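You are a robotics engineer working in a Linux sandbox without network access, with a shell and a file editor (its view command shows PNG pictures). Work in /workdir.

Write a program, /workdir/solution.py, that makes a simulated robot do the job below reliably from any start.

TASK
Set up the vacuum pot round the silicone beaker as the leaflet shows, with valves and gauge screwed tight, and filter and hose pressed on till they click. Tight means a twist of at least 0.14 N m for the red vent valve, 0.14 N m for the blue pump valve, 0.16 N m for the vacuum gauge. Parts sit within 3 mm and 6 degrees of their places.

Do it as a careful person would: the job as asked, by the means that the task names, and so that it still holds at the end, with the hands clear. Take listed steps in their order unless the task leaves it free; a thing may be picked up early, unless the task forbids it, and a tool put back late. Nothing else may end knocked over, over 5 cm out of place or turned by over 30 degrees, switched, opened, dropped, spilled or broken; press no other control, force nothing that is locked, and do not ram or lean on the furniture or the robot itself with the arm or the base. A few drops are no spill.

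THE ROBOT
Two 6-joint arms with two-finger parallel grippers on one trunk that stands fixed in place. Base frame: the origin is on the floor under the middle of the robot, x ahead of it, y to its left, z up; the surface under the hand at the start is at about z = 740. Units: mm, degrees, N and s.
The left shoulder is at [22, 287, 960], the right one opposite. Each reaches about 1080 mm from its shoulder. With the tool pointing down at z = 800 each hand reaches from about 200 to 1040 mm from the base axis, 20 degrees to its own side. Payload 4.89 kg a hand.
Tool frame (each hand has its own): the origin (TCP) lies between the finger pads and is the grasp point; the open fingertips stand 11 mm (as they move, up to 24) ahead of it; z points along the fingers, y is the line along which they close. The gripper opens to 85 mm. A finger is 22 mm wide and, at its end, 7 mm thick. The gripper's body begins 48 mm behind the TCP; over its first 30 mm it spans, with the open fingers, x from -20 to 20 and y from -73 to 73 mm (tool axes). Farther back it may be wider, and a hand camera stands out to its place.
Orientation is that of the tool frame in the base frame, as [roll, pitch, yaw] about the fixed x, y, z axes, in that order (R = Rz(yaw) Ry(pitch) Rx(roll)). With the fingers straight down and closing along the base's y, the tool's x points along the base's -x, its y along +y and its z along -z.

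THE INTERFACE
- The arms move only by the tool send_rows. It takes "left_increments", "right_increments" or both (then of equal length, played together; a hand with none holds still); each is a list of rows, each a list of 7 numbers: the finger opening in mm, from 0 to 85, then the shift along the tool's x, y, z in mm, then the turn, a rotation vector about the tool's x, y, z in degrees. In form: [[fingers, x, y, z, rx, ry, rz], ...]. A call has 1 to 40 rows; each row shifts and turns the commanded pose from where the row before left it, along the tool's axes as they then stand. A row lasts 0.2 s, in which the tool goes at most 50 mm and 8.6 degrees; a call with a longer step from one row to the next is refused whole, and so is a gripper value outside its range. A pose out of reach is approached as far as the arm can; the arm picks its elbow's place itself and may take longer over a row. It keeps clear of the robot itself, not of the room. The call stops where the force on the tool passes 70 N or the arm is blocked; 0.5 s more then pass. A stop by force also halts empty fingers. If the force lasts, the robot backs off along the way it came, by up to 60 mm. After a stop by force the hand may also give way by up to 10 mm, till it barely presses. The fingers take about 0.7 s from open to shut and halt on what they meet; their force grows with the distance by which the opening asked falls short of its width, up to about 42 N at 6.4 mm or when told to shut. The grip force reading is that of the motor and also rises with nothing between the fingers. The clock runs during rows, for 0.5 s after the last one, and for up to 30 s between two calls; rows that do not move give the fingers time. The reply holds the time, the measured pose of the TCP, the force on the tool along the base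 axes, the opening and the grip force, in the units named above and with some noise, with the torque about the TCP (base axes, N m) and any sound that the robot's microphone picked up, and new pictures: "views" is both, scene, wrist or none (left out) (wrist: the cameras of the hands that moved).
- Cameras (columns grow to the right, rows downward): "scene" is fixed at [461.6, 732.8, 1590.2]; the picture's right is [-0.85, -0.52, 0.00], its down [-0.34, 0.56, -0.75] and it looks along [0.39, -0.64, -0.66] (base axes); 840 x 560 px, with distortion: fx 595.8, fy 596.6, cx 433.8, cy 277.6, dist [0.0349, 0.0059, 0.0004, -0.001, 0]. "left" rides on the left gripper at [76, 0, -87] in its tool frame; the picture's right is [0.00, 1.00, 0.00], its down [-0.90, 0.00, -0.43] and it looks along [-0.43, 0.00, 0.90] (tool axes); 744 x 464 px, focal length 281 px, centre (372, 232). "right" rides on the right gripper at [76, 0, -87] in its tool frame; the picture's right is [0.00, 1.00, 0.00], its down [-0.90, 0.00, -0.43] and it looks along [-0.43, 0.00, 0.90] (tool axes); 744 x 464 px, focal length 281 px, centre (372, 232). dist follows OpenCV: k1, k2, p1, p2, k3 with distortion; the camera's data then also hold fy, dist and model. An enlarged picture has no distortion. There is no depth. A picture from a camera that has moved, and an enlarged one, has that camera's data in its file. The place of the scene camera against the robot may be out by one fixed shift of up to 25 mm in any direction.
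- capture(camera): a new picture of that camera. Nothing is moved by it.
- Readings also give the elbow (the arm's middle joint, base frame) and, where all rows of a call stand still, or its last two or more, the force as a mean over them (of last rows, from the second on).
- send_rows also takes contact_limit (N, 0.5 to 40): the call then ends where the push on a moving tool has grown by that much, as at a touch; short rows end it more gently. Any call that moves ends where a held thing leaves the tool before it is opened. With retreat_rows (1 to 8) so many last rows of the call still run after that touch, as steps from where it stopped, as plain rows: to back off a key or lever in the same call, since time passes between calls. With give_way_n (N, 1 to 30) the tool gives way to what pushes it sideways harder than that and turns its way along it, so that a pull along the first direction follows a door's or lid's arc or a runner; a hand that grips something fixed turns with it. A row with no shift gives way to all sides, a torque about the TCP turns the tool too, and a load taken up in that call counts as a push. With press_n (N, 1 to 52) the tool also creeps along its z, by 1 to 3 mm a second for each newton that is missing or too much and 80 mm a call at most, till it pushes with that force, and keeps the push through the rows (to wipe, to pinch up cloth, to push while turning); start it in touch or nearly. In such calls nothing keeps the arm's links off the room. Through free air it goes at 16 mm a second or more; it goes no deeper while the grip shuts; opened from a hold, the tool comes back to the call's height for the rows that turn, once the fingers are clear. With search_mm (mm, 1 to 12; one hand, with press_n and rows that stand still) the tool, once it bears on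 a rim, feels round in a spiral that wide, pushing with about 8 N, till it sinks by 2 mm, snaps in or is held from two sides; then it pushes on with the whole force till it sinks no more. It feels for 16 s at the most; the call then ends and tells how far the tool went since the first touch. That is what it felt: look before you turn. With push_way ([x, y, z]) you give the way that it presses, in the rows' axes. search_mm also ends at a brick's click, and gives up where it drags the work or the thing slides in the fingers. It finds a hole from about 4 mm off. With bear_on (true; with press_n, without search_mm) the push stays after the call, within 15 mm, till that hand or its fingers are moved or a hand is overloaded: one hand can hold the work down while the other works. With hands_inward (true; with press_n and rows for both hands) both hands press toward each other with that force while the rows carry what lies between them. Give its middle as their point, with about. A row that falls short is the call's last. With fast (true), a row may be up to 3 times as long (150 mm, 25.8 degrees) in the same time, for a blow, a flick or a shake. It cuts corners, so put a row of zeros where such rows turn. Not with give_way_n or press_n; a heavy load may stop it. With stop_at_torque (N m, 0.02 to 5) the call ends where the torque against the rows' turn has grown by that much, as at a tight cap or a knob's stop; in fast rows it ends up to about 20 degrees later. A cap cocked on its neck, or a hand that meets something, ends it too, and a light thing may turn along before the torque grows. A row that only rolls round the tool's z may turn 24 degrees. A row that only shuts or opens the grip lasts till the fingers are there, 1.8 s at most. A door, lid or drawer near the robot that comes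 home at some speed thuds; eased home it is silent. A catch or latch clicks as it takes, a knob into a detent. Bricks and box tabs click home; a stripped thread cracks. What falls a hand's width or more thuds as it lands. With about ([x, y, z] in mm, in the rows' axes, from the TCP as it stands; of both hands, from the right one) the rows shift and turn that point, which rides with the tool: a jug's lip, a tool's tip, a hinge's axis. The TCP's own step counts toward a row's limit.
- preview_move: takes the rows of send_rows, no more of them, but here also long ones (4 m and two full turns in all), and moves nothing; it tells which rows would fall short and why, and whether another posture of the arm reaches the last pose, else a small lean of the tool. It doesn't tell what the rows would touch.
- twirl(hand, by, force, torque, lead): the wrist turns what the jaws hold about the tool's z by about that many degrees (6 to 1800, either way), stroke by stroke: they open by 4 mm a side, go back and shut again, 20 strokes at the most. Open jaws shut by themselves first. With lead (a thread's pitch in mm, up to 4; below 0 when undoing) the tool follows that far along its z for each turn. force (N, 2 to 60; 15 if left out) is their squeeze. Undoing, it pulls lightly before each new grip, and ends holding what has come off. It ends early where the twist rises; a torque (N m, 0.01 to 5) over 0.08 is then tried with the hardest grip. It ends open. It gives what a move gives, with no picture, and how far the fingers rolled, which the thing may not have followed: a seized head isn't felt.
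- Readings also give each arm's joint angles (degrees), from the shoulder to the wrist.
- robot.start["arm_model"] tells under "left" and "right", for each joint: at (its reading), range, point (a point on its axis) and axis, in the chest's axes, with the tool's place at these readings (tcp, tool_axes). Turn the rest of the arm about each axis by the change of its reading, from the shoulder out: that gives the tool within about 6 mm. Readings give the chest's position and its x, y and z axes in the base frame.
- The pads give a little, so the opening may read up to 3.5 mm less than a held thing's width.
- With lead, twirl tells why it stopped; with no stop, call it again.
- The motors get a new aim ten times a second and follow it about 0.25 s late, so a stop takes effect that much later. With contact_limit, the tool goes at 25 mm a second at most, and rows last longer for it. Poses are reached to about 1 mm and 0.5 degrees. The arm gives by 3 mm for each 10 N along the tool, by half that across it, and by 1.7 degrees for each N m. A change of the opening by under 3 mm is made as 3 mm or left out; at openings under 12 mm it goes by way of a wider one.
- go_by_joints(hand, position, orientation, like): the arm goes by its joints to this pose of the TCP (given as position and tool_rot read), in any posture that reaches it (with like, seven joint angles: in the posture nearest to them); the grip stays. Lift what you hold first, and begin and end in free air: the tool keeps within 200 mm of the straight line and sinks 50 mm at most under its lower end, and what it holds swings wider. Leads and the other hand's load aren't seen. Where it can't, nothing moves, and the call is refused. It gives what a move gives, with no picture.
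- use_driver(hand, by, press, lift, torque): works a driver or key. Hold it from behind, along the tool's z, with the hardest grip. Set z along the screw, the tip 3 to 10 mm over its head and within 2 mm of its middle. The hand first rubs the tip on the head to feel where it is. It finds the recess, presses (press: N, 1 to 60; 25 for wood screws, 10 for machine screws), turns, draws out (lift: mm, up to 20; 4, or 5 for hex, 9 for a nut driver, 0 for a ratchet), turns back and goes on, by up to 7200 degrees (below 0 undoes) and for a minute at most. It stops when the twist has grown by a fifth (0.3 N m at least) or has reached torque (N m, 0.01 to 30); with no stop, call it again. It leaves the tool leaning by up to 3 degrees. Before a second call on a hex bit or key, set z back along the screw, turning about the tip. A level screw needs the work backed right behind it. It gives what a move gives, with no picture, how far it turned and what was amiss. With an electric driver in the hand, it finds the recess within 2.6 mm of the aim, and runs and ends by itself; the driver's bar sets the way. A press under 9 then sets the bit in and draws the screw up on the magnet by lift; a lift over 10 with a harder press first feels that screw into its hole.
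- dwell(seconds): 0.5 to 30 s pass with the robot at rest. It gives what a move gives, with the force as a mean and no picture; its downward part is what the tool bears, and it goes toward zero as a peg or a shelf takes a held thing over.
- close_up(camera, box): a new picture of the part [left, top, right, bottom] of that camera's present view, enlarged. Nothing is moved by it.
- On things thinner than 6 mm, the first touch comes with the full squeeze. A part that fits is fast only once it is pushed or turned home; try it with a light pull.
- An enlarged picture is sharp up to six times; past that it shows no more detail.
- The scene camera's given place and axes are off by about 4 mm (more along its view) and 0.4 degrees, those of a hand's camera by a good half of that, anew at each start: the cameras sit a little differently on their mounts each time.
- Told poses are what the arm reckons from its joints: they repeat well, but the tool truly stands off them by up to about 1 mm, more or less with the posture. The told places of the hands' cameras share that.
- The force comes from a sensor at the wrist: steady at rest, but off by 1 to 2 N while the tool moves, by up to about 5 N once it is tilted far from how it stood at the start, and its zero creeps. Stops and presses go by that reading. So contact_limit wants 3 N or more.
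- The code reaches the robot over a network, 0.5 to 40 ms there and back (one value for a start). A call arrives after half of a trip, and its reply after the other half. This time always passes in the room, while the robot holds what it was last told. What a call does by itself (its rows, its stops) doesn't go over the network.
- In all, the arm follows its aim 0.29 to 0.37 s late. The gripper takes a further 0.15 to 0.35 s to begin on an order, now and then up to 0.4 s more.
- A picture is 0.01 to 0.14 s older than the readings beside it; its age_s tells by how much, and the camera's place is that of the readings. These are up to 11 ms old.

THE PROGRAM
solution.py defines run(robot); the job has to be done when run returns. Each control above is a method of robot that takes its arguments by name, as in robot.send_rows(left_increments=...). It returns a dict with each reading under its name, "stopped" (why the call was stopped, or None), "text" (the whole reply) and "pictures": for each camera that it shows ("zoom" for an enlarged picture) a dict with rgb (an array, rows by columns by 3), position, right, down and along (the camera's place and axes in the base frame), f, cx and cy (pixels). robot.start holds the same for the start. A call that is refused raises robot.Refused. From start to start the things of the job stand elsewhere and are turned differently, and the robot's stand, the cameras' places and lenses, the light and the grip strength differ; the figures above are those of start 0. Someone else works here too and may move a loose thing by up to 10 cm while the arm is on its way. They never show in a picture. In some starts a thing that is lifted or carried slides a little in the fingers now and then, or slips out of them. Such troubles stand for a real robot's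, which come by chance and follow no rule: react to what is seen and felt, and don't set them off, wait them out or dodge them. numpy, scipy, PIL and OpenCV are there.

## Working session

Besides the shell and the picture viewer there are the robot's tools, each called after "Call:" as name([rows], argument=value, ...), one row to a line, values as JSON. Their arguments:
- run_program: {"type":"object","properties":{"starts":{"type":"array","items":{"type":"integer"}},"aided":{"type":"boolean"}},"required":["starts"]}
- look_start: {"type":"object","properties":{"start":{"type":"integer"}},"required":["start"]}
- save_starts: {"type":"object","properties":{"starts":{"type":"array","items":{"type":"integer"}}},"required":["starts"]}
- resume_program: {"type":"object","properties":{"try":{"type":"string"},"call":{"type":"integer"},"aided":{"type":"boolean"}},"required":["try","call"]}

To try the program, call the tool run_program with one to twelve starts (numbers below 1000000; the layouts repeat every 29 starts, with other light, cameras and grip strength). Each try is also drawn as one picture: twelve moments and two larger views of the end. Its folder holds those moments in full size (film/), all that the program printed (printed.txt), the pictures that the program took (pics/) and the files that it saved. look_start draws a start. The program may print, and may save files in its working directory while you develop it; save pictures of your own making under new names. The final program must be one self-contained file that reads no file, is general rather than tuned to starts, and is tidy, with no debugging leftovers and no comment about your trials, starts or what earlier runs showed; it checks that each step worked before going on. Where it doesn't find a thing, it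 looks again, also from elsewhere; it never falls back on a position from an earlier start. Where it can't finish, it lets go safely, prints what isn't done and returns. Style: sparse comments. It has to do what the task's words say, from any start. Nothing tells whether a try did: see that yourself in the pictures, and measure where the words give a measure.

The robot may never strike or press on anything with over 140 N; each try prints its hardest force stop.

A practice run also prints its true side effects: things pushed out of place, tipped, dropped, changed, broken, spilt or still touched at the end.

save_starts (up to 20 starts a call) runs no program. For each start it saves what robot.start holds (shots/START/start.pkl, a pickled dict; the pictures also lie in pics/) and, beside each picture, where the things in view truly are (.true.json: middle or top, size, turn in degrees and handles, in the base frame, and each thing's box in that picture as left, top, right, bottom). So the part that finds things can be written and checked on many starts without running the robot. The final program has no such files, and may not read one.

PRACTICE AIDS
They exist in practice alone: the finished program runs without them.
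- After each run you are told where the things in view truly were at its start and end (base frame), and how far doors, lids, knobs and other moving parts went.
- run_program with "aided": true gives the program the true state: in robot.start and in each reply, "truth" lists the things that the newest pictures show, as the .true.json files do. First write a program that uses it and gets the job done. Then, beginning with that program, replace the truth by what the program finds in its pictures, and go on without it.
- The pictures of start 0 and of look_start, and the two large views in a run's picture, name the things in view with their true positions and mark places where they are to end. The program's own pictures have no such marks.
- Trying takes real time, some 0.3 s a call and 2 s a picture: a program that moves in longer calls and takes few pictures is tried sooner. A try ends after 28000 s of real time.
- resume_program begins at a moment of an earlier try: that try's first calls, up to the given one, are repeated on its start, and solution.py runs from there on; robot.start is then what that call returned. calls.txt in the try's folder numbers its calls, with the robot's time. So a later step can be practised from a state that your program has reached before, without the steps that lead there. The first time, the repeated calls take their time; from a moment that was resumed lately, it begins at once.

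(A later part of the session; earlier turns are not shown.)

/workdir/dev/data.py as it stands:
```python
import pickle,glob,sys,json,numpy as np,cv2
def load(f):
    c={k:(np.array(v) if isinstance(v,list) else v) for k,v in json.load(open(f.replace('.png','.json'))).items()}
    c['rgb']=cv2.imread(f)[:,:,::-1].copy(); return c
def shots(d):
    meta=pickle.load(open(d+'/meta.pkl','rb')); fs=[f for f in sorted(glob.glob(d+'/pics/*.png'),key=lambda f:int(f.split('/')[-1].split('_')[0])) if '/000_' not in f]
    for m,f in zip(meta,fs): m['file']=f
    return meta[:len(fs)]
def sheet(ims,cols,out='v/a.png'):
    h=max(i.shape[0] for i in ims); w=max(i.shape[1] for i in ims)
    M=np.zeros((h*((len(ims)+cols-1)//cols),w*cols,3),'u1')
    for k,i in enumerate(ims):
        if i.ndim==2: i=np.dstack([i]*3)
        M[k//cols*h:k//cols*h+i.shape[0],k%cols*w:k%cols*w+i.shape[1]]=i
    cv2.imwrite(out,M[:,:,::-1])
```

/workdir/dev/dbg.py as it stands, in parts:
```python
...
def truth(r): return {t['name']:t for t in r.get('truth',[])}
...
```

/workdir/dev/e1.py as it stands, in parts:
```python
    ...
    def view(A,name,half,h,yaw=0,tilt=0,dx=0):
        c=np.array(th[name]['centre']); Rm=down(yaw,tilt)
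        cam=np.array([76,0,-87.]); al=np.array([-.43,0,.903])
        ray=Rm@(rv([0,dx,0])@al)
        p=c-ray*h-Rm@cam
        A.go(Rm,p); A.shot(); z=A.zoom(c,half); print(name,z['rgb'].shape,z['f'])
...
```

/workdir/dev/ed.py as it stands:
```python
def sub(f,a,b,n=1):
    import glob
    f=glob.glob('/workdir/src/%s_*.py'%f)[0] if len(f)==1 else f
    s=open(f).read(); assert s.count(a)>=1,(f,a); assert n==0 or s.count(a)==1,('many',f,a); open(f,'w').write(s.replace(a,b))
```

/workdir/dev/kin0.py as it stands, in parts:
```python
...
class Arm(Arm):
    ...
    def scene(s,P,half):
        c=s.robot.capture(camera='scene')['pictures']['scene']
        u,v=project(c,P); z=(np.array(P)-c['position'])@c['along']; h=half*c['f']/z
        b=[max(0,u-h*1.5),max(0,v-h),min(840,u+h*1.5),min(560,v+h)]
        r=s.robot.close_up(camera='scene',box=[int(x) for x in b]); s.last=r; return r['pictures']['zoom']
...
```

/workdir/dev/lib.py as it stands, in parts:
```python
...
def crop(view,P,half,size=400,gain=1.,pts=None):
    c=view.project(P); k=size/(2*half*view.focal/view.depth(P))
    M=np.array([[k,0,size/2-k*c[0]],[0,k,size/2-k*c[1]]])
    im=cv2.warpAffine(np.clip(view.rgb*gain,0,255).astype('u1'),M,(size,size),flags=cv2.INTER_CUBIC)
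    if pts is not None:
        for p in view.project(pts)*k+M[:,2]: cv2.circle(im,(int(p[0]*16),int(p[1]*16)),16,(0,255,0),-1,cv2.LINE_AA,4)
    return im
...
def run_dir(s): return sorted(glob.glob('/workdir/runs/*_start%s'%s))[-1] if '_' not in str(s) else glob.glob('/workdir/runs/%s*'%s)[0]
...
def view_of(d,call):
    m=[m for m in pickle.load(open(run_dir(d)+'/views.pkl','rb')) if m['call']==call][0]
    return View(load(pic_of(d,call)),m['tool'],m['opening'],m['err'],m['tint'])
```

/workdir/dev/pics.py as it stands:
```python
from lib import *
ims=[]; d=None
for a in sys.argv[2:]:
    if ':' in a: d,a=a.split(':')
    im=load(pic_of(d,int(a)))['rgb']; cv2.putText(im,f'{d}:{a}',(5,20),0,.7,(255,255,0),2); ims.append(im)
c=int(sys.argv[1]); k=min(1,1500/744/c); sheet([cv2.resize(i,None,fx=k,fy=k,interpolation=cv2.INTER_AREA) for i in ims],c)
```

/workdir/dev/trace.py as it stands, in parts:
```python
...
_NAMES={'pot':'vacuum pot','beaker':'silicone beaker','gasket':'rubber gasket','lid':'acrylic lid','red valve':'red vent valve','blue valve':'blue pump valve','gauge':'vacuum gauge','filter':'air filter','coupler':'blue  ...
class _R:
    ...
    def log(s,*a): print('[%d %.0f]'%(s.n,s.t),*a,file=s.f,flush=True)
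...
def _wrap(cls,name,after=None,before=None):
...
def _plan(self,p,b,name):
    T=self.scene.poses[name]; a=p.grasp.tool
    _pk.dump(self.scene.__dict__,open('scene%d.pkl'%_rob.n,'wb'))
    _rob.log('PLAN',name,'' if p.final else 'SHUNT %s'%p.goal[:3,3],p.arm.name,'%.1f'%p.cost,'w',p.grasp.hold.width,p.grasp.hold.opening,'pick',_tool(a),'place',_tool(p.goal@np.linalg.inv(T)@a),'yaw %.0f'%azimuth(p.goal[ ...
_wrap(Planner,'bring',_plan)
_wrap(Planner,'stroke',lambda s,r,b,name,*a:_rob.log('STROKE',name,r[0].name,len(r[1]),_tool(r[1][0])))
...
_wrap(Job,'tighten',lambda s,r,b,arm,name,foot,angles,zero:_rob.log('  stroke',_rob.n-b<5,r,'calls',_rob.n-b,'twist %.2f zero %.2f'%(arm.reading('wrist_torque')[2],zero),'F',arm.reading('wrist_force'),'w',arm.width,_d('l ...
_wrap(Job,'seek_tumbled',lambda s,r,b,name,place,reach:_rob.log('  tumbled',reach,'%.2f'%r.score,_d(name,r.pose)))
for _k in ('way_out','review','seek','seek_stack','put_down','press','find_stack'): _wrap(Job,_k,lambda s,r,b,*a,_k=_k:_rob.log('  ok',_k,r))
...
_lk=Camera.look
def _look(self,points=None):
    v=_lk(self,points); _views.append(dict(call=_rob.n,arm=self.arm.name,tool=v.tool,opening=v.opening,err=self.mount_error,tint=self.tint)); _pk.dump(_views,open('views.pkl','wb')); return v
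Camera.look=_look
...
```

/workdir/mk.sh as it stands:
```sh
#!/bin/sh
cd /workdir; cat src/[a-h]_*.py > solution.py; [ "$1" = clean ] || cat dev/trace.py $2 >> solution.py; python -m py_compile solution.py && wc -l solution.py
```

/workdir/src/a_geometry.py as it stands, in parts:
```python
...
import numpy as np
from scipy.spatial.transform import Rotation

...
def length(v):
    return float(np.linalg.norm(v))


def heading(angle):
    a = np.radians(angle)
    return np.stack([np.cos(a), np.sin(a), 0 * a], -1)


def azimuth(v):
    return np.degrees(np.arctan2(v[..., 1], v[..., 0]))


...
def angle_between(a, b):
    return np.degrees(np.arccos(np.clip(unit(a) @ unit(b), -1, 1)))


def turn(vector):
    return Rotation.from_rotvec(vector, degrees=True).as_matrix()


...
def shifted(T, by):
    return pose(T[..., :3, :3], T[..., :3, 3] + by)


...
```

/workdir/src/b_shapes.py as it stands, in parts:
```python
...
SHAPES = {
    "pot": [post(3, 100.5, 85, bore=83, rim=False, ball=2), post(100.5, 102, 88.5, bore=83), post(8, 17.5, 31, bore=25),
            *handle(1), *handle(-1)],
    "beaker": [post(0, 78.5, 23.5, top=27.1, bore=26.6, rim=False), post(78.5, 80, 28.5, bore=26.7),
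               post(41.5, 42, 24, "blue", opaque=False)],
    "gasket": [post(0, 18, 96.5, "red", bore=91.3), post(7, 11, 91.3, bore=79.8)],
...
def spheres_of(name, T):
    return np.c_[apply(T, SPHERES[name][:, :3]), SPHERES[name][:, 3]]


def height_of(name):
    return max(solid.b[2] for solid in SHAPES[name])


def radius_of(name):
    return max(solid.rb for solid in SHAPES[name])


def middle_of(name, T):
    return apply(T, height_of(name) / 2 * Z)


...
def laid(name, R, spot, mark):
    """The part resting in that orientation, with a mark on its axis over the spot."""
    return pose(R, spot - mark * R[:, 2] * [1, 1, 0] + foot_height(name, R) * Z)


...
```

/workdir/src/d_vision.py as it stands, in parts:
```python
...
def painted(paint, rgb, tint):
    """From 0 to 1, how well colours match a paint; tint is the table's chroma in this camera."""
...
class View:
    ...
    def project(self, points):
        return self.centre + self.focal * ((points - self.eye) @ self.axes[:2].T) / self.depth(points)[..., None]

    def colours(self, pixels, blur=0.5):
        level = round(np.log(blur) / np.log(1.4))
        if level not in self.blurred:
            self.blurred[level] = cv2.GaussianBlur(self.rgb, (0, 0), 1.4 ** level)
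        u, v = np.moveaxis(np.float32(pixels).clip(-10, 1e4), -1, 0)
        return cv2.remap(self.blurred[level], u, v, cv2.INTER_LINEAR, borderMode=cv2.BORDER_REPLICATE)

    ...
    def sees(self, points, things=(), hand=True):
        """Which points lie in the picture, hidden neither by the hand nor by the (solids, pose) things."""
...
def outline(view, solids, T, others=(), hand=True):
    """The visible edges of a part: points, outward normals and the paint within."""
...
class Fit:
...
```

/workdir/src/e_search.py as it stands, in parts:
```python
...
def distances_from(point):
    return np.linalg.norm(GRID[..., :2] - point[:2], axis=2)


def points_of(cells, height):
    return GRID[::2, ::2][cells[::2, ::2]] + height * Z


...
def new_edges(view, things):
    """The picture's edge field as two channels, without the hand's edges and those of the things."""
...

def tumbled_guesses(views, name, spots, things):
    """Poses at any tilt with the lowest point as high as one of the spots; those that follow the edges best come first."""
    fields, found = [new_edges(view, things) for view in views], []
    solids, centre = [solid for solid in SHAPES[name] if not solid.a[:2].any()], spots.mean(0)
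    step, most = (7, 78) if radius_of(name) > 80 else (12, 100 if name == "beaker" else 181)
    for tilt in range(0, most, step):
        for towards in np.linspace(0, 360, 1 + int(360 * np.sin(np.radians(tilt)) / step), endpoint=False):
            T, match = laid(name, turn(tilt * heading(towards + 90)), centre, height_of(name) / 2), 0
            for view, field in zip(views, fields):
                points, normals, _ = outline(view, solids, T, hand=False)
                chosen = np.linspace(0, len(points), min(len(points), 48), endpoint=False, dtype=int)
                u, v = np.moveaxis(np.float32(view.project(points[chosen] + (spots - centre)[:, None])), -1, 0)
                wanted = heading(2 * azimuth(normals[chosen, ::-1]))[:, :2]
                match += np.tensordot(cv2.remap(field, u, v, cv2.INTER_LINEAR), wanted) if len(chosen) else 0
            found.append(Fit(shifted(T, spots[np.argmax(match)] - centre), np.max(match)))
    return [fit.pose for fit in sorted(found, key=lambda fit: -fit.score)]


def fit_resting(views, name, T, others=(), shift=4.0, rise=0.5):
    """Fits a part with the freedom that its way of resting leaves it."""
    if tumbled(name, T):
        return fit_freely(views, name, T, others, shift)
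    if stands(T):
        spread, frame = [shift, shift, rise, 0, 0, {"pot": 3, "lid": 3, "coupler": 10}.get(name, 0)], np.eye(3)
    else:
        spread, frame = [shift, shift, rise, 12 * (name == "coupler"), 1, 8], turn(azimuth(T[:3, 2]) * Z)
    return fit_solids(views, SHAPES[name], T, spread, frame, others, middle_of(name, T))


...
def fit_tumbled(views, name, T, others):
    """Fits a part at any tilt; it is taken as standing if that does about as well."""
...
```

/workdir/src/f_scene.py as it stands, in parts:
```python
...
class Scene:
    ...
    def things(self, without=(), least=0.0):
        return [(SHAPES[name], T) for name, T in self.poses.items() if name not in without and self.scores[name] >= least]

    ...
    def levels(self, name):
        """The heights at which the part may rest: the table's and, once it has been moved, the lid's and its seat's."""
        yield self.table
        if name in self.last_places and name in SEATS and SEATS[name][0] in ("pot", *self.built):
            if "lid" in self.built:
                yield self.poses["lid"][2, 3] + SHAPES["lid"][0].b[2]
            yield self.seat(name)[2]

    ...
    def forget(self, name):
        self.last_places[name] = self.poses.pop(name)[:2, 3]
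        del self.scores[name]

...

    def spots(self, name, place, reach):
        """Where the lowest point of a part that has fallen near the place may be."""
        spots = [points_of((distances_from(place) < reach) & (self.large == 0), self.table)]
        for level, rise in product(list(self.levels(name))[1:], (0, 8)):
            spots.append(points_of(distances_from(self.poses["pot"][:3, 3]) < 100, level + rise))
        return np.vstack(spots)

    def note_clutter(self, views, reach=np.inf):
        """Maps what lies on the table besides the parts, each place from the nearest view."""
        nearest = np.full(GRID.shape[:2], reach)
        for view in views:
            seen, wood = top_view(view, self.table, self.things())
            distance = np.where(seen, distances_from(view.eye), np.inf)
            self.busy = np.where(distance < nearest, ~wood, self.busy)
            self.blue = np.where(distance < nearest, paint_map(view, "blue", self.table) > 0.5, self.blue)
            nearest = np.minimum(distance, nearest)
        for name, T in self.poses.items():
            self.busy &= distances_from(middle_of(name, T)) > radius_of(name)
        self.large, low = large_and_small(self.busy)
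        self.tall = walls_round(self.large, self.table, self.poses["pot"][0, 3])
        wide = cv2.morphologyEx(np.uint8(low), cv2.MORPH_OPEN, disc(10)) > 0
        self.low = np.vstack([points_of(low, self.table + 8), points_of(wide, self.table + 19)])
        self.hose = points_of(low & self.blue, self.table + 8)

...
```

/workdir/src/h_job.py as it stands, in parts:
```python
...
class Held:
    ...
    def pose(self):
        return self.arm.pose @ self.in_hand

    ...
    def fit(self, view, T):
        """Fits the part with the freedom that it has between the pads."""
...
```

Call:
run_program(starts=[165,166,167,168,169,170,171,172], aided=true)

```text
start 165: the program ran to its end; ended at 1950 s after 805 calls; force stops 0; side effects: none; picture: runs/043_start165/film.png
truly, at the start (base frame, mm): vacuum pot middle [783.0, 33.0, 929.0], turned -87.0 degrees; silicone beaker middle [630.0, 100.0, 918.0], turned 32.0 degrees; rubber gasket middle [936.0, 279.0, 887.0], turned -92.0 degrees; acrylic lid middle [683.0, 295.0, 899.0], turned 171.0 degrees; red vent valve middle [777.0, -177.0, 891.0], turned -137.0 degrees; blue pump valve middle [688.0, -210.0, 891.0], turned 73.0 degrees; vacuum gauge middle [862.0, -222.0, 897.0], turned 98.0 degrees; air filter middle [931.0, -215.0, 887.0], turned 3.0 degrees; blue hose coupler middle [714.0, -143.0, 887.0], turned 135.0 degrees
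truly, at the end (base frame, mm): vacuum pot middle [783.0, 33.0, 929.0], turned -87.0 degrees; silicone beaker middle [784.0, 34.0, 926.0], turned 166.0 degrees; rubber gasket middle [810.0, 72.0, 977.0], turned -89.0 degrees; acrylic lid middle [683.0, 295.0, 899.0], turned 171.0 degrees; red vent valve middle [777.0, -177.0, 891.0], turned -137.0 degrees; blue pump valve middle [688.0, -210.0, 891.0], turned 73.0 degrees; vacuum gauge middle [862.0, -222.0, 897.0], turned 98.0 degrees; air filter middle [931.0, -215.0, 887.0], turned 3.0 degrees; blue hose coupler middle [714.0, -143.0, 887.0], turned 135.0 degrees
beaker: dropped
beaker: the beaker now lies where it is easier to take
gasket: dropped
gasket: the grip on the gasket has the wrong width
gasket: the gasket is gone from its place
gasket: the gasket is gone from its place
gasket: the gasket is gone from its place
gasket: the gasket is gone from its place
gasket: the gasket is gone from its place
gasket: the gasket is gone from its place
gasket: the gasket is gone from its place
gasket: the gasket is gone from its place
gasket: the gasket is gone from its place
Stopped, as the gasket is gone from its place. Not done: gasket, lid, red valve, blue valve, gauge, filter, coupler.

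start 166: the program ran to its end; ended at 181 s after 152 calls; force stops 0; side effects: none; picture: runs/043_start166/film.png
truly, at the start (base frame, mm): vacuum pot middle [775.0, 30.0, 929.0], turned -90.0 degrees; silicone beaker middle [634.0, -18.0, 918.0], turned -86.0 degrees; rubber gasket middle [927.0, 286.0, 887.0], turned -90.0 degrees; acrylic lid middle [718.0, 272.0, 899.0], turned -176.0 degrees; red vent valve middle [791.0, -218.0, 891.0], turned -83.0 degrees; blue pump valve middle [634.0, 58.0, 891.0], turned 27.0 degrees; vacuum gauge middle [640.0, -92.0, 897.0], turned 174.0 degrees; air filter middle [718.0, -202.0, 887.0], turned -4.0 degrees; blue hose coupler middle [935.0, -69.0, 887.0], turned -102.0 degrees
truly, at the end (base frame, mm): vacuum pot middle [775.0, 30.0, 929.0], turned -90.0 degrees; silicone beaker middle [619.0, -46.0, 904.0], turned -79.0 degrees; rubber gasket middle [927.0, 286.0, 887.0], turned -90.0 degrees; acrylic lid middle [718.0, 272.0, 899.0], turned -176.0 degrees; red vent valve middle [791.0, -218.0, 891.0], turned -83.0 degrees; blue pump valve middle [634.0, 58.0, 891.0], turned 27.0 degrees; vacuum gauge middle [640.0, -92.0, 897.0], turned 174.0 degrees; air filter middle [718.0, -202.0, 887.0], turned -4.0 degrees; blue hose coupler middle [935.0, -69.0, 887.0], turned -102.0 degrees
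beaker: dropped
beaker: no way to take the beaker
beaker: no way to take the beaker
beaker: no way to take the beaker
beaker: no way to take the beaker
beaker: no way to take the beaker
beaker: no way to take the beaker
Stopped, as no way to take the beaker. Not done: beaker, gasket, lid, red valve, blue valve, gauge, filter, coupler.

start 167: the program ran to its end; ended at 752 s after 324 calls; force stops 0; side effects: none; picture: runs/043_start167/film.png
truly, at the start (base frame, mm): vacuum pot middle [715.0, 24.0, 929.0], turned -90.0 degrees; silicone beaker middle [790.0, -291.0, 918.0], turned -19.0 degrees; rubber gasket middle [890.0, 270.0, 887.0], turned -90.0 degrees; acrylic lid middle [667.0, 413.0, 899.0], turned -9.0 degrees; red vent valve middle [576.0, -51.0, 891.0], turned 177.0 degrees; blue pump valve middle [669.0, -172.0, 891.0], turned -35.0 degrees; vacuum gauge middle [743.0, -172.0, 897.0], turned -108.0 degrees; air filter middle [839.0, -54.0, 887.0], turned -128.0 degrees; blue hose coupler middle [598.0, -186.0, 887.0], turned 19.0 degrees
truly, at the end (base frame, mm): vacuum pot middle [715.0, 24.0, 929.0], turned -90.0 degrees; silicone beaker middle [714.0, 23.0, 926.0], turned 43.0 degrees; rubber gasket middle [715.0, 24.0, 982.0], turned -98.0 degrees; acrylic lid middle [715.0, 24.0, 1005.0], turned -92.0 degrees; red vent valve middle [576.0, -51.0, 891.0], turned 177.0 degrees; blue pump valve middle [669.0, -172.0, 891.0], turned -34.0 degrees; vacuum gauge middle [746.0, -184.0, 897.0], turned -101.0 degrees; air filter middle [839.0, -54.0, 887.0], turned -128.0 degrees; blue hose coupler middle [599.0, -187.0, 890.0], turned -30.0 degrees
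beaker: dropped
beaker: the beaker now lies where it is easier to take
gasket: dropped
gasket: the gasket now lies where it is easier to take
lid: dropped
lid: the lid now lies where it is easier to take
Stopped, as test over. Not done: red valve, blue valve, gauge, filter, coupler.

start 168: the program ran to its end; ended at 1081 s after 523 calls; force stops 0; side effects: none; picture: runs/043_start168/film.png
truly, at the start (base frame, mm): vacuum pot middle [759.0, 57.0, 929.0], turned -89.0 degrees; silicone beaker middle [613.0, 114.0, 918.0], turned 36.0 degrees; rubber gasket middle [890.0, 320.0, 887.0], turned -90.0 degrees; acrylic lid middle [661.0, 366.0, 899.0], turned -116.0 degrees; red vent valve middle [598.0, 14.0, 891.0], turned -32.0 degrees; blue pump valve middle [626.0, -66.0, 891.0], turned 119.0 degrees; vacuum gauge middle [978.0, -142.0, 897.0], turned 64.0 degrees; air filter middle [588.0, -200.0, 887.0], turned -90.0 degrees; blue hose coupler middle [674.0, -186.0, 889.0], turned 137.0 degrees; gauge block middle [809.0, -121.0, 885.0], turned -94.0 degrees
truly, at the end (base frame, mm): vacuum pot middle [759.0, 57.0, 929.0], turned -89.0 degrees; silicone beaker middle [760.0, 57.0, 926.0], turned 40.0 degrees; rubber gasket middle [760.0, 56.0, 982.0], turned -93.0 degrees; acrylic lid middle [721.0, 188.0, 964.0], turned -110.0 degrees; red vent valve middle [598.0, 14.0, 891.0], turned -32.0 degrees; blue pump valve middle [626.0, -66.0, 891.0], turned 119.0 degrees; vacuum gauge middle [978.0, -142.0, 897.0], turned 64.0 degrees; air filter middle [588.0, -200.0, 887.0], turned -90.0 degrees; blue hose coupler middle [674.0, -186.0, 889.0], turned 137.0 degrees
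beaker: dropped
gasket: dropped
gasket: the gasket now lies where it is easier to take
gasket: the gasket has moved
lid: dropped
lid: the lid wasn't found
lid: the lid wasn't found
lid: the lid wasn't found
Stopped, as the lid wasn't found. Not done: lid, red valve, blue valve, gauge, filter, coupler.

start 169: the program ran to its end; ended at 520 s after 259 calls; force stops 0; side effects: none; picture: runs/043_start169/film.png
truly, at the start (base frame, mm): vacuum pot middle [697.0, 100.0, 929.0], turned -1.0 degrees; silicone beaker middle [673.0, -131.0, 918.0], turned -26.0 degrees; rubber gasket middle [882.0, 317.0, 887.0], turned -87.0 degrees; acrylic lid middle [659.0, 350.0, 899.0], turned -92.0 degrees; red vent valve middle [832.0, -202.0, 891.0], turned 1.0 degrees; blue pump valve middle [954.0, -78.0, 891.0], turned -144.0 degrees; vacuum gauge middle [885.0, -174.0, 897.0], turned -88.0 degrees; air filter middle [742.0, -32.0, 887.0], turned -120.0 degrees; blue hose coupler middle [762.0, -201.0, 887.0], turned -53.0 degrees; gauge block middle [805.0, -120.0, 885.0], turned -90.0 degrees; long mould wall middle [756.0, -380.0, 777.0], turned 0.0 degrees; notched mould wall middle [756.0, -430.0, 777.0], turned 0.0 degrees; long mould wall middle [756.0, -480.0, 777.0], turned 0.0 degrees; bark pattern middle [616.0, -490.0, 749.0], turned -84.0 degrees; wall rack middle [756.0, -455.0, 750.0], turned -90.0 degrees; notched mould wall middle [756.0, -530.0, 777.0], turned 0.0 degrees
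truly, at the end (base frame, mm): vacuum pot middle [697.0, 100.0, 929.0], turned -1.0 degrees; silicone beaker middle [696.0, 101.0, 926.0], turned -26.0 degrees; rubber gasket middle [698.0, 99.0, 982.0], turned -84.0 degrees; acrylic lid middle [698.0, 100.0, 1005.0], turned -2.0 degrees; red vent valve middle [832.0, -202.0, 891.0], turned 1.0 degrees; blue pump valve middle [954.0, -78.0, 891.0], turned -144.0 degrees; vacuum gauge middle [885.0, -174.0, 897.0], turned -88.0 degrees; air filter middle [742.0, -32.0, 887.0], turned -120.0 degrees; blue hose coupler middle [762.0, -201.0, 887.0], turned -53.0 degrees
beaker: the beaker has moved
beaker: dropped
gasket: dropped
gasket: the gasket now lies where it is easier to take
lid: dropped
Stopped, as test over. Not done: red valve, blue valve, gauge, filter, coupler.

start 170: the program ran to its end; ended at 215 s after 139 calls; force stops 0; side effects: none; picture: runs/043_start170/film.png
truly, at the start (base frame, mm): vacuum pot middle [794.0, 27.0, 929.0], turned -86.0 degrees; silicone beaker middle [665.0, -166.0, 918.0], turned -100.0 degrees; rubber gasket middle [940.0, 270.0, 887.0], turned -90.0 degrees; acrylic lid middle [708.0, 340.0, 899.0], turned -100.0 degrees; red vent valve middle [954.0, -227.0, 891.0], turned -63.0 degrees; blue pump valve middle [646.0, 67.0, 891.0], turned 97.0 degrees; vacuum gauge middle [654.0, -75.0, 897.0], turned 84.0 degrees; air filter middle [839.0, -262.0, 887.0], turned -31.0 degrees; blue hose coupler middle [642.0, -246.0, 887.0], turned 165.0 degrees; gauge block middle [855.0, -170.0, 885.0], turned -90.0 degrees; blue vacuum hose middle [858.0, -110.0, 887.0]
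truly, at the end (base frame, mm): vacuum pot middle [794.0, 27.0, 929.0], turned -86.0 degrees; silicone beaker middle [712.0, -95.0, 904.0], turned -46.0 degrees; rubber gasket middle [940.0, 270.0, 887.0], turned -90.0 degrees; acrylic lid middle [708.0, 340.0, 899.0], turned -100.0 degrees; red vent valve middle [954.0, -227.0, 891.0], turned -63.0 degrees; blue pump valve middle [646.0, 67.0, 891.0], turned 97.0 degrees; vacuum gauge middle [654.0, -75.0, 897.0], turned 84.0 degrees; air filter middle [839.0, -262.0, 887.0], turned -31.0 degrees; blue hose coupler middle [642.0, -246.0, 887.0], turned 165.0 degrees
beaker: dropped
beaker: no way to take the beaker
beaker: no way to take the beaker
beaker: no way to take the beaker
beaker: no way to take the beaker
beaker: no way to take the beaker
beaker: no way to take the beaker
Stopped, as no way to take the beaker. Not done: beaker, gasket, lid, red valve, blue valve, gauge, filter, coupler.

start 171: the program ran to its end; ended at 770 s after 357 calls; force stops 0; side effects: none; picture: runs/043_start171/film.png
truly, at the start (base frame, mm): vacuum pot middle [780.0, 27.0, 929.0], turned -91.0 degrees; silicone beaker middle [636.0, -40.0, 918.0], turned 163.0 degrees; rubber gasket middle [936.0, 299.0, 887.0], turned -92.0 degrees; acrylic lid middle [702.0, 309.0, 899.0], turned -86.0 degrees; red vent valve middle [609.0, -280.0, 891.0], turned 40.0 degrees; blue pump valve middle [743.0, -144.0, 891.0], turned 38.0 degrees; vacuum gauge middle [769.0, -229.0, 897.0], turned -166.0 degrees; air filter middle [625.0, -142.0, 887.0], turned 105.0 degrees; blue hose coupler middle [961.0, -48.0, 887.0], turned -46.0 degrees
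truly, at the end (base frame, mm): vacuum pot middle [780.0, 27.0, 929.0], turned -91.0 degrees; silicone beaker middle [779.0, 27.0, 926.0], turned -97.0 degrees; rubber gasket middle [780.0, 27.0, 982.0], turned -91.0 degrees; acrylic lid middle [780.0, 26.0, 1005.0], turned -91.0 degrees; red vent valve middle [609.0, -280.0, 891.0], turned 40.0 degrees; blue pump valve middle [743.0, -144.0, 891.0], turned 38.0 degrees; vacuum gauge middle [769.0, -229.0, 897.0], turned -166.0 degrees; air filter middle [625.0, -142.0, 887.0], turned 105.0 degrees; blue hose coupler middle [961.0, -48.0, 887.0], turned -43.0 degrees
beaker: dropped
beaker: the beaker now lies where it is easier to take
gasket: dropped
gasket: the gasket now lies where it is easier to take
lid: dropped
lid: the lid now lies where it is easier to take
Stopped, as test over. Not done: red valve, blue valve, gauge, filter, coupler.

start 172: the program ran to its end; ended at 524 s after 251 calls; force stops 0; side effects: none; picture: runs/043_start172/film.png
truly, at the start (base frame, mm): vacuum pot middle [725.0, 130.0, 929.0], turned -90.0 degrees; silicone beaker middle [566.0, 258.0, 918.0], turned -65.0 degrees; rubber gasket middle [877.0, 374.0, 887.0], turned -87.0 degrees; acrylic lid middle [624.0, 434.0, 899.0], turned 120.0 degrees; red vent valve middle [594.0, 69.0, 891.0], turned -127.0 degrees; blue pump valve middle [645.0, -173.0, 891.0], turned 169.0 degrees; vacuum gauge middle [738.0, -28.0, 897.0], turned -1.0 degrees; air filter middle [621.0, -77.0, 887.0], turned 38.0 degrees; blue hose coupler middle [736.0, -102.0, 887.0], turned 70.0 degrees; gauge block middle [805.0, -70.0, 885.0], turned -90.0 degrees
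truly, at the end (base frame, mm): vacuum pot middle [725.0, 130.0, 929.0], turned -90.0 degrees; silicone beaker middle [726.0, 130.0, 926.0], turned -51.0 degrees; rubber gasket middle [726.0, 130.0, 982.0], turned -92.0 degrees; acrylic lid middle [726.0, 130.0, 1005.0], turned -88.0 degrees; red vent valve middle [594.0, 69.0, 891.0], turned -127.0 degrees; blue pump valve middle [645.0, -173.0, 891.0], turned 169.0 degrees; vacuum gauge middle [738.0, -28.0, 897.0], turned -1.0 degrees; air filter middle [621.0, -77.0, 887.0], turned 38.0 degrees; blue hose coupler middle [736.0, -102.0, 887.0], turned 70.0 degrees
beaker: dropped
gasket: dropped
gasket: the gasket now lies where it is easier to take
lid: dropped
Stopped, as test over. Not done: red valve, blue valve, gauge, filter, coupler.
```

```bash
cd /workdir && for r in 165 168; do echo == $r; grep -v "^\[[0-9 ]*\]   0\.\|lower\|held\|support" runs/043_start$r/trace.txt | sed -n '/DROP gasket/,$p' | cut -c1-190 | head -24; done; for r in 166 170; do echo == $r; sed -n '/DROP beaker/,$p' runs/043_start$r/trace.txt | cut -c1-190 | head -8; done
```

```text
== 165
[152 290] DROP gasket 27 30 [ 798.9   57.8 1042.1]
[156 295]   !! put_on dropped
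[185 370]   tumbled 170 0.35 gasket [804.7  63.1 965.9] yaw -180 tilt 2.6 TRUE [810.0, 72.0] 914.0 y-89.0 t24
[192 391]     drift [ 2.6 -0.6  1.5] [ 0.1 -0.1 -0.2]
[214 454]   tumbled 450 0.35 gasket [806.1  65.4 967.1] yaw -0 tilt 0.0 TRUE [810.0, 72.0] 914.0 y-89.0 t24
[221 470]   ok seek None
[224 473]   ok review None
[224 473] PLAN gasket  left 0.9 w 18 36 pick lean 0 tw -15 hi place lean 0 tw -15 hi yaw 0
[230 480]   locate 0.35 0.35 0.19 0.16 by [ 0.5 -4.7  2.6] gasket [808.2  61.6 972.6] yaw 0 tilt 0.0 TRUE [810.0, 72.0] 914.0 y-89.0 t24
[235 490]   !! take the grip on the gasket has the wrong width
[235 490]   !! put_on the grip on the gasket has the wrong width
[238 495]   ok review None
[238 495] PLAN gasket  left 1.0 w 18 36 pick lean 0 tw 75 hi place lean 0 tw 75 hi yaw 0
[243 500]   !! locate the gasket is gone from its place
[243 500]   !! take the gasket is gone from its place
[243 500]   !! put_on the gasket is gone from its place
[262 558]     drift [2.2 0.5 2.1] [ 0.1  0.2 -0.1]
[272 570]   tumbled 170 0.34 gasket [807.4  66.3 969.3] yaw -0 tilt 0.0 TRUE [810.0, 72.0] 914.0 y-89.0 t24
[301 655]   tumbled 450 0.35 gasket [804.   62.9 965.5] yaw -176 tilt 3.3 TRUE [810.0, 72.0] 914.0 y-89.0 t24
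[308 671]   ok seek None
[308 671] PLAN gasket  left 1.0 w 18 36 pick lean 0 tw 75 hi place lean 0 tw 75 hi yaw 0
[313 676]   !! locate the gasket is gone from its place
[313 676]   !! take the gasket is gone from its place
[313 676]   !! put_on the gasket is gone from its place
== 168
[123 209] DROP gasket 24 33 [ 746.3  135.4 1040.3]
[127 214]   !! put_on dropped
[148 263]   tumbled 170 0.65 gasket [751.7 120.2 952.9] yaw 98 tilt 51.9 TRUE [751.0, 121.0] 864.0 y-99.0 t52
[148 263]   ok seek None
[151 280]   ok review None
[151 280] PLAN gasket SHUNT [864.  274.  877.8] left 5.6 w 18 36 pick lean 52 tw 98 hi place lean 0 tw 14 hi yaw -1
[154 296]   locate 0.66 0.66 by [ 1.4 -1.4  0.6] gasket [753.2 118.8 953.5] yaw 97 tilt 51.6 TRUE [751.0, 121.0] 864.0 y-99.0 t52
[157 302]   ok way_out [ 0.  25.9 86.2]
[158 317]   took 0.72 shown 0.70 [-0.1  0.1 -0.4] 0.4 w 17.9 gasket [753.6 118.3 954.3] yaw 97 tilt 52.0 TRUE [752.0, 147.0] 951.0 y-100.0 t52 F [ 2.6 -3.  -2.4]
[168 338]   ok put_down None
[168 338]   !! put_on the gasket now lies where it is easier to take
[168 338] PLAN gasket  left 0.7 w 18 36 pick lean 0 tw 29 hi place lean 0 tw 30 hi yaw 0
[173 343]   !! locate the gasket has moved
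[173 343]   !! take the gasket has moved
[173 343]   !! put_on the gasket has moved
[173 343] PLAN gasket  left 0.7 w 18 36 pick lean 0 tw 30 hi place lean 0 tw 30 hi yaw 0
[176 348]   locate 0.63 0.63 by [-0.2  0.3  0.4] gasket [885.8 317.4 878. ] yaw 0 tilt 0.0 TRUE [884.0, 318.0] 878.0 y-94.0 t0
[180 356]   took 0.65 shown 0.65 [ 0.  -0.   0.2] 0.2 w 17.9 gasket [887.7 317.6 877.9] yaw 0 tilt 0.0 TRUE [886.0, 318.0] 907.0 y-93.0 t0 F [ 0.4  0.  -1. ]
[196 382]   inspect 0.66 0.66 off [ 0.4 -0.3  0.4] gasket [761.4  56.4 972.7] yaw -0 tilt 0.0 TRUE [760.0, 56.0] 973.0 y-93.0 t0
[196 382] DONE gasket cpu 172
[196 382] PLAN lid  left 0.7 w 31.4 50 pick lean 0 tw -116 hi place lean 0 tw -92 hi yaw -92
[199 390]   locate 0.63 0.63 by [-1.  -2.1 -0.5] lid [661.  363.5 876.7] yaw -116 tilt 0.0 TRUE [661.0, 366.0] 878.0 y-116.0 t0
[203 397]   took 0.68 shown 0.68 [ 0.2  0.  -0.2] 0.4 w 32.0 lid [661.6 362.9 876.9] yaw -117 tilt 0.0 TRUE [662.0, 365.0] 908.0 y-116.0 t0 F [ 0.3 -0.6 -5.7]
[204 404] DROP lid 23 33 [ 720.6  182.6 1053.9]
== 166
[97 80] DROP beaker 10 18 [ 676.7   -2.6 1009.6]
[98 81]     > left ['heard: thud'] F [-0.8 -0.4 -0.1] w 69.2
[101 86]   !! put_on dropped
[130 144]   tumbled 170 0.59 beaker [619.7 -46.2 900.4] yaw -158 tilt 84.4 TRUE [619.0, -46.0] 864.0 y-79.0 t85
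[130 144]   ok seek None
[135 159]   ok review None
[135 159]   !! bring no way to take the beaker
[135 159]   !! put_on no way to take the beaker
== 170
[64 72] DROP beaker 15 23 [ 738.2  -56.3 1008.9]
[65 73]     > left ['heard: thud'] F [-0.5 -0.6 -0.2] w 69.5
[68 78]   !! put_on dropped
[95 135]   tumbled 170 0.46 beaker [710.4 -95.5 907.4] yaw 53 tilt 92.9 TRUE [712.0, -95.0] 864.0 y-46.0 t85
[116 186]   tumbled 450 0.46 beaker [1036.5 -107.1  889.9] yaw 91 tilt 84.7 TRUE [712.0, -95.0] 864.0 y-46.0 t85
[119 196]   ok seek None
[122 198]   ok review None
[122 198]   !! bring no way to take the beaker
```

```bash
cd /workdir && sed -n '/DROP lid/,$p' runs/043_start168/trace.txt | cut -c1-190 | head -8; python - <<'EOF'
import pickle
for r,lo,hi in ((165,156,186),(168,208,240),(166,101,131),(170,68,96)):
    print(r,[m['call'] for m in pickle.load(open('runs/043_start%d/views.pkl'%r,'rb')) if lo<m['call']<hi])
EOF
```

```text
[204 404] DROP lid 23 33 [ 720.6  182.6 1053.9]
[208 410]   !! put_on dropped
[233 473]   tumbled 170 0.17 lid [760.8  46.1 928.8] yaw -169 tilt 35.1 TRUE [721.0, 188.0] 854.0 y-110.0 t60
[248 538]     drift [2.6 1.  2. ] [ 0.3  0.  -0.4]
[258 552]   tumbled 450 0.17 lid [758.   54.3 930.2] yaw -177 tilt 36.8 TRUE [721.0, 188.0] 854.0 y-110.0 t60
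[310 634]   !! seek the lid wasn't found
[310 634]   !! put_on the lid wasn't found
[337 697]   tumbled 170 0.17 lid [758.3  52.3 928.1] yaw -177 tilt 36.9 TRUE [721.0, 188.0] 854.0 y-110.0 t60
165 [159, 164, 169, 172, 173, 178, 179, 184, 185]
168 [211, 214, 217, 220, 221, 226, 227, 232, 233, 236, 239]
166 [106, 111, 116, 119, 120, 123, 124, 129, 130]
170 [73, 76, 79, 84, 85, 90, 91, 94, 95]
```

```bash
cd /workdir && rm -f v/a.png; python dev/pics.py 3 043_start165:159 043_start165:164 043_start165:169 043_start168:211 043_start168:214 043_start168:217 043_start166:106 043_start166:120 043_start166:124 043_start170:73 043_start170:85 043_start170:91
```

```text
(no output)
```

View /workdir/v/a.png

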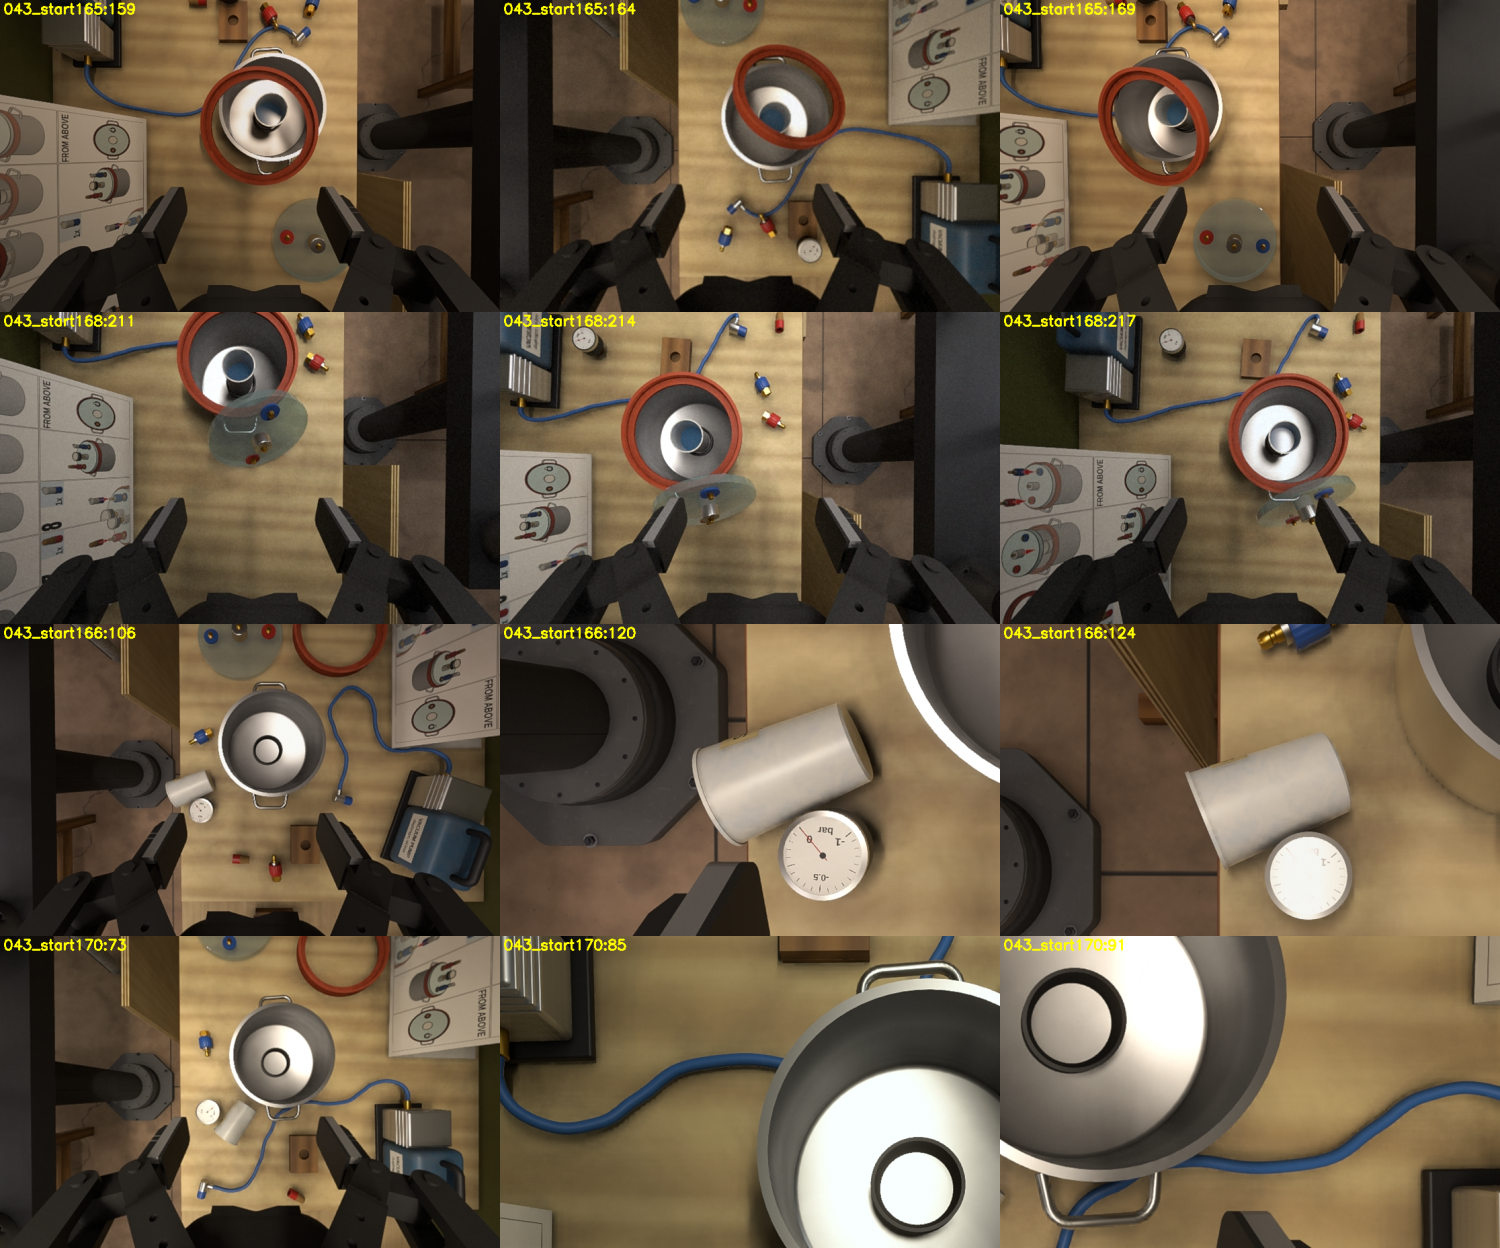

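```bash
cd /workdir && python - <<'EOF'
import sys,re; sys.path.insert(0,'dev')
from ed import sub
s=open('src/e_search.py').read()
a=s.index('def tumbled_guesses'); b=s.index('def fit_resting')
s=s[:a]+'''def edge_match(view, field, solids, T, shifts):
    """How well the outline follows the edge field, for each shift from T."""
    points, normals, _ = outline(view, solids, T, hand=False)
    if not len(points):
        return np.zeros(len(shifts))
    chosen = np.linspace(0, len(points), min(len(points), 48), endpoint=False, dtype=int)
    x, y, z = np.float32(view.axes @ shifts.T)[..., None] + np.float32(view.axes @ (points[chosen] - view.eye).T)[:, None]
    u, v = (float(view.focal) * each / z + float(centre) for each, centre in zip((x, y), view.centre))
    return np.tensordot(cv2.remap(field, u, v, cv2.INTER_LINEAR), np.float32(heading(2 * azimuth(normals[chosen, ::-1]))[:, :2]))


def tumbled_guesses(views, name, spots, things):
    """Poses at any tilt with the lowest point as high as one of the spots; those that follow the edges best come first."""
    fields, found = [new_edges(view, things) for view in views], []
    solids, centre = [solid for solid in SHAPES[name] if not solid.a[:2].any()], spots.mean(0)
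    step, most = (7, 78) if radius_of(name) > 80 else (12, 100 if name == "beaker" else 181)
    for tilt in range(0, most, step):
        for towards in np.linspace(0, 360, 1 + int(360 * np.sin(np.radians(tilt)) / step), endpoint=False):
            T = laid(name, turn(tilt * heading(towards + 90)), centre, height_of(name) / 2)
            match = sum(edge_match(view, field, solids, T, spots - centre) for view, field in zip(views, fields))
            for _ in range(4):
                spot = spots[match.argmax()]
                found.append(Fit(shifted(T, spot - centre), match.max()))
                match[np.linalg.norm(spots - spot, axis=1) < 30] = -np.inf
    return [fit.pose for fit in sorted(found, key=lambda fit: -fit.score)]


'''+s[b:]
open('src/e_search.py','w').write(s)
sub('a','from scipy.spatial.transform','from scipy.spatial import KDTree\nfrom scipy.spatial.transform')
s=open('src/f_scene.py').read()
a=s.index('    def spots('); b=s.index('    def note_clutter')
s=s[:a]+'''    def resting_places(self, views, name, place, reach):
        """Fits for a part that has fallen near the place and may lean on something, the best first."""
        others, (_, *upper) = self.things([name]), self.levels(name)
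        heights = np.arange(self.table + 8 if radius_of(name) > 80 else min(upper), max(upper) + 9, 8) if upper else []
        spots = np.vstack([points_of((distances_from(place) < reach) & (self.large == 0), self.table),
                           *(points_of(distances_from(self.poses["pot"][:3, 3]) < 110, height) for height in heights)])
        guesses = tumbled_guesses(views, name, spots[::1 + len(spots) // 32000], others)
        standing = KDTree(np.vstack([spheres_of(each, self.poses[each])[:, :3] for each in ("pot", *self.built)]))
        possible = (T for T in guesses if (standing.query(spheres_of(name, T)[:, :3])[0] < 5).mean() < 0.03)
        return sorted((fit_tumbled(views, name, T, others) for T in islice(possible, 16)), key=lambda fit: -fit.score)

'''+s[b:]
open('src/f_scene.py','w').write(s)
sub('dev/trace.py','''    _pk.dump(self.scene.__dict__,open('scene%d.pkl'%_rob.n,'wb'))
''','')
sub('dev/trace.py',"_wrap(Planner,'bring',_plan)","_wrap(Planner,'bring',_plan,lambda s,name:_pk.dump(s.scene.__dict__,open('scene%d.pkl'%_rob.n,'wb')))")
sub('dev/trace.py',"_wrap(Job,'seek_tumbled',","_wrap(Scene,'resting_places',lambda s,r,b,views,name,place,reach:_rob.log('  places',' '.join('%.2f%s'%(f.score,middle_of(name,f.pose).round()) for f in r[:4])),lambda s,views,name,place,reach:_pk.dump((s.__dict__,[v.call for v in views],name,place,reach,_rob.truth.get(_NAMES[name])),open('fall%d.pkl'%_rob.n,'wb')))\n_wrap(Job,'seek_tumbled',")
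sub('dev/trace.py',"v=_lk(self,points); ","v=_lk(self,points); v.call=_rob.n; ")
EOF
cat > dev/t_tumble3.py <<'EOF'
from lib import *
import lib
def cases():
    for d,name,calls,place,c,sc in (('043_start165','gasket',(159,164,169),(798.9,57.8),(810,72,977),None),('043_start168','lid',(211,214,217),(720.6,182.6),(721,188,964),196),
            ('043_start166','beaker',(106,111,116),(676.7,-2.6),(619,-46,904),None),('043_start170','beaker',(73,76,79),(738,-56),(712,-95,904),None)):
        fs=sorted(glob.glob(run_dir(d)+'/scene[0-9]*.pkl'),key=lambda f:int(f.split('scene')[-1][:-4])); f=[f for f in fs if int(f.split('scene')[-1][:-4])<calls[0]][-1]
        S=Scene(); S.__dict__.update(pickle.load(open(f,'rb'))); S.forget(name); yield d,S,name,calls,np.array(place),np.array(c)
    for f in sorted(glob.glob('runs/04[12]*/drop.pkl')):
        d=f.split('/')[1]; name,calls,t=pickle.load(open(f,'rb'))
        S=Scene(); S.__dict__.update(pickle.load(open(run_dir(d)+'/scene_drop.pkl','rb'))); yield d,S,name,calls[:3],S.last_places[name],np.array(t['centre'])
for i,(d,S,name,calls,place,c) in enumerate(cases()):
    if i%2!=int(sys.argv[1]) or i>=int(sys.argv[2]): continue
    t0=time.time(); views=[view_of(d,k) for k in calls]; tg=tumbled_guesses; keep=[]
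    lib.tumbled_guesses=lambda *a:keep.append(tg(*a)) or keep[0]
    F=S.resting_places(views,name,place,170); e=[length(middle_of(name,T)-c) for T in keep[0]]
    print(d,name,'%.0fs'%(time.time()-t0),'rank',[k for k in range(len(e)) if e[k]<8][:3],' '.join('%.2f:%.0f/%.0f'%(f.score,length(middle_of(name,f.pose)-c),angle_between(f.pose[:3,2],Z)) for f in F[:9]),flush=True)
    pickle.dump((name,S.__dict__,[f.pose for f in F]),open('v/places_%s.pkl'%d,'wb'))
EOF
export OMP_NUM_THREADS=1; (python dev/t_tumble3.py 1 4 > v/t41.txt 2>&1 &) ; python dev/t_tumble3.py 0 4; sleep 20; cat v/t41.txt
```

```text
043_start165 gasket 53s rank [0, 1, 4] 0.63:1/24 0.62:1/24 0.50:8/32 0.48:2/17 0.47:3/13 0.47:7/29 0.46:2/36 0.45:7/39 0.44:9/0
043_start166 beaker 18s rank [2, 3, 4] 0.67:1/83 0.67:1/83 0.66:1/85 0.66:1/85 0.56:4/101 0.56:4/101 0.56:5/101 0.52:69/81 0.51:60/81
043_start168 lid 69s rank [16, 18, 347] 0.63:2/60 0.63:2/60 0.63:2/60 0.63:2/60 0.63:2/60 0.63:2/60 0.25:126/56 0.25:127/41 0.24:127/55
043_start170 beaker 20s rank [0, 2, 4] 0.52:203/102 0.51:2/86 0.50:5/94 0.49:5/94 0.48:4/100 0.47:6/105 0.47:6/93 0.46:158/70 0.46:193/80
```

```bash
cd /workdir && cat > dev/t_tv4.py <<'EOF'
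from lib import *
rows=[]
for d,calls in (('043_start170',(73,76,79)),('043_start166',(106,111,116))):
    name,sd,F=pickle.load(open('v/places_%s.pkl'%d,'rb')); S=Scene(); S.__dict__.update(sd); views=[view_of(d,k) for k in calls]; seen=[]
    for T in F:
        if any(length(middle_of(name,T)-middle_of(name,U))<25 for U in seen): continue
        seen.append(T); p=spheres_of(name,T)[:,:3]
        w=[painted('wood',v.colours(v.project(p)[None])[0],v.tint)[v.sees(p,S.things())].mean() for v in views]
        print(d,middle_of(name,T),np.array(w))
        if len(seen)<4: rows.append(np.hstack([crop(v,middle_of(name,T),75,250,pts=outline(v,SHAPES[name],T,S.things([name]))[0][::4]) for v in views]))
rows+=[0*rows[0]]*(6-len(rows))
cv2.imwrite('v/a.png',np.hstack([np.vstack(rows[:3]),np.vstack(rows[3:6])])[...,::-1])
EOF
python dev/t_tv4.py
```

```text
043_start170 [899.67 -19.41 894.92] [0.83 0.89 0.82]
043_start170 [711.94 -96.22 902.89] [0.   0.02 0.07]
043_start170 [826.82  13.12 902.  ] [0.01 0.01 0.  ]
043_start170 [ 905.17 -101.96  902.67] [0.73 0.81 0.82]
043_start170 [744.7  -96.85 916.59] [0.59 0.58 0.56]
043_start170 [ 720.17 -176.08  897.27] [0.83 0.93 0.82]
043_start170 [706.99 -76.68 887.32] [0.25 0.27 0.23]
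043_start166 [618.58 -47.17 904.5 ] [0.99 0.04 0.99]
043_start166 [630.65  21.94 905.63] [0.62 1.   0.51]
043_start166 [631.42  47.04 911.49] [0.31 0.81 0.23]
043_start166 [754.44  50.1  898.66] [0.88 0.   0.99]
043_start166 [629.49  98.39 899.93] [0.42 1.   0.29]
043_start166 [630.01 143.3  903.27] [0.15 1.   0.13]
```

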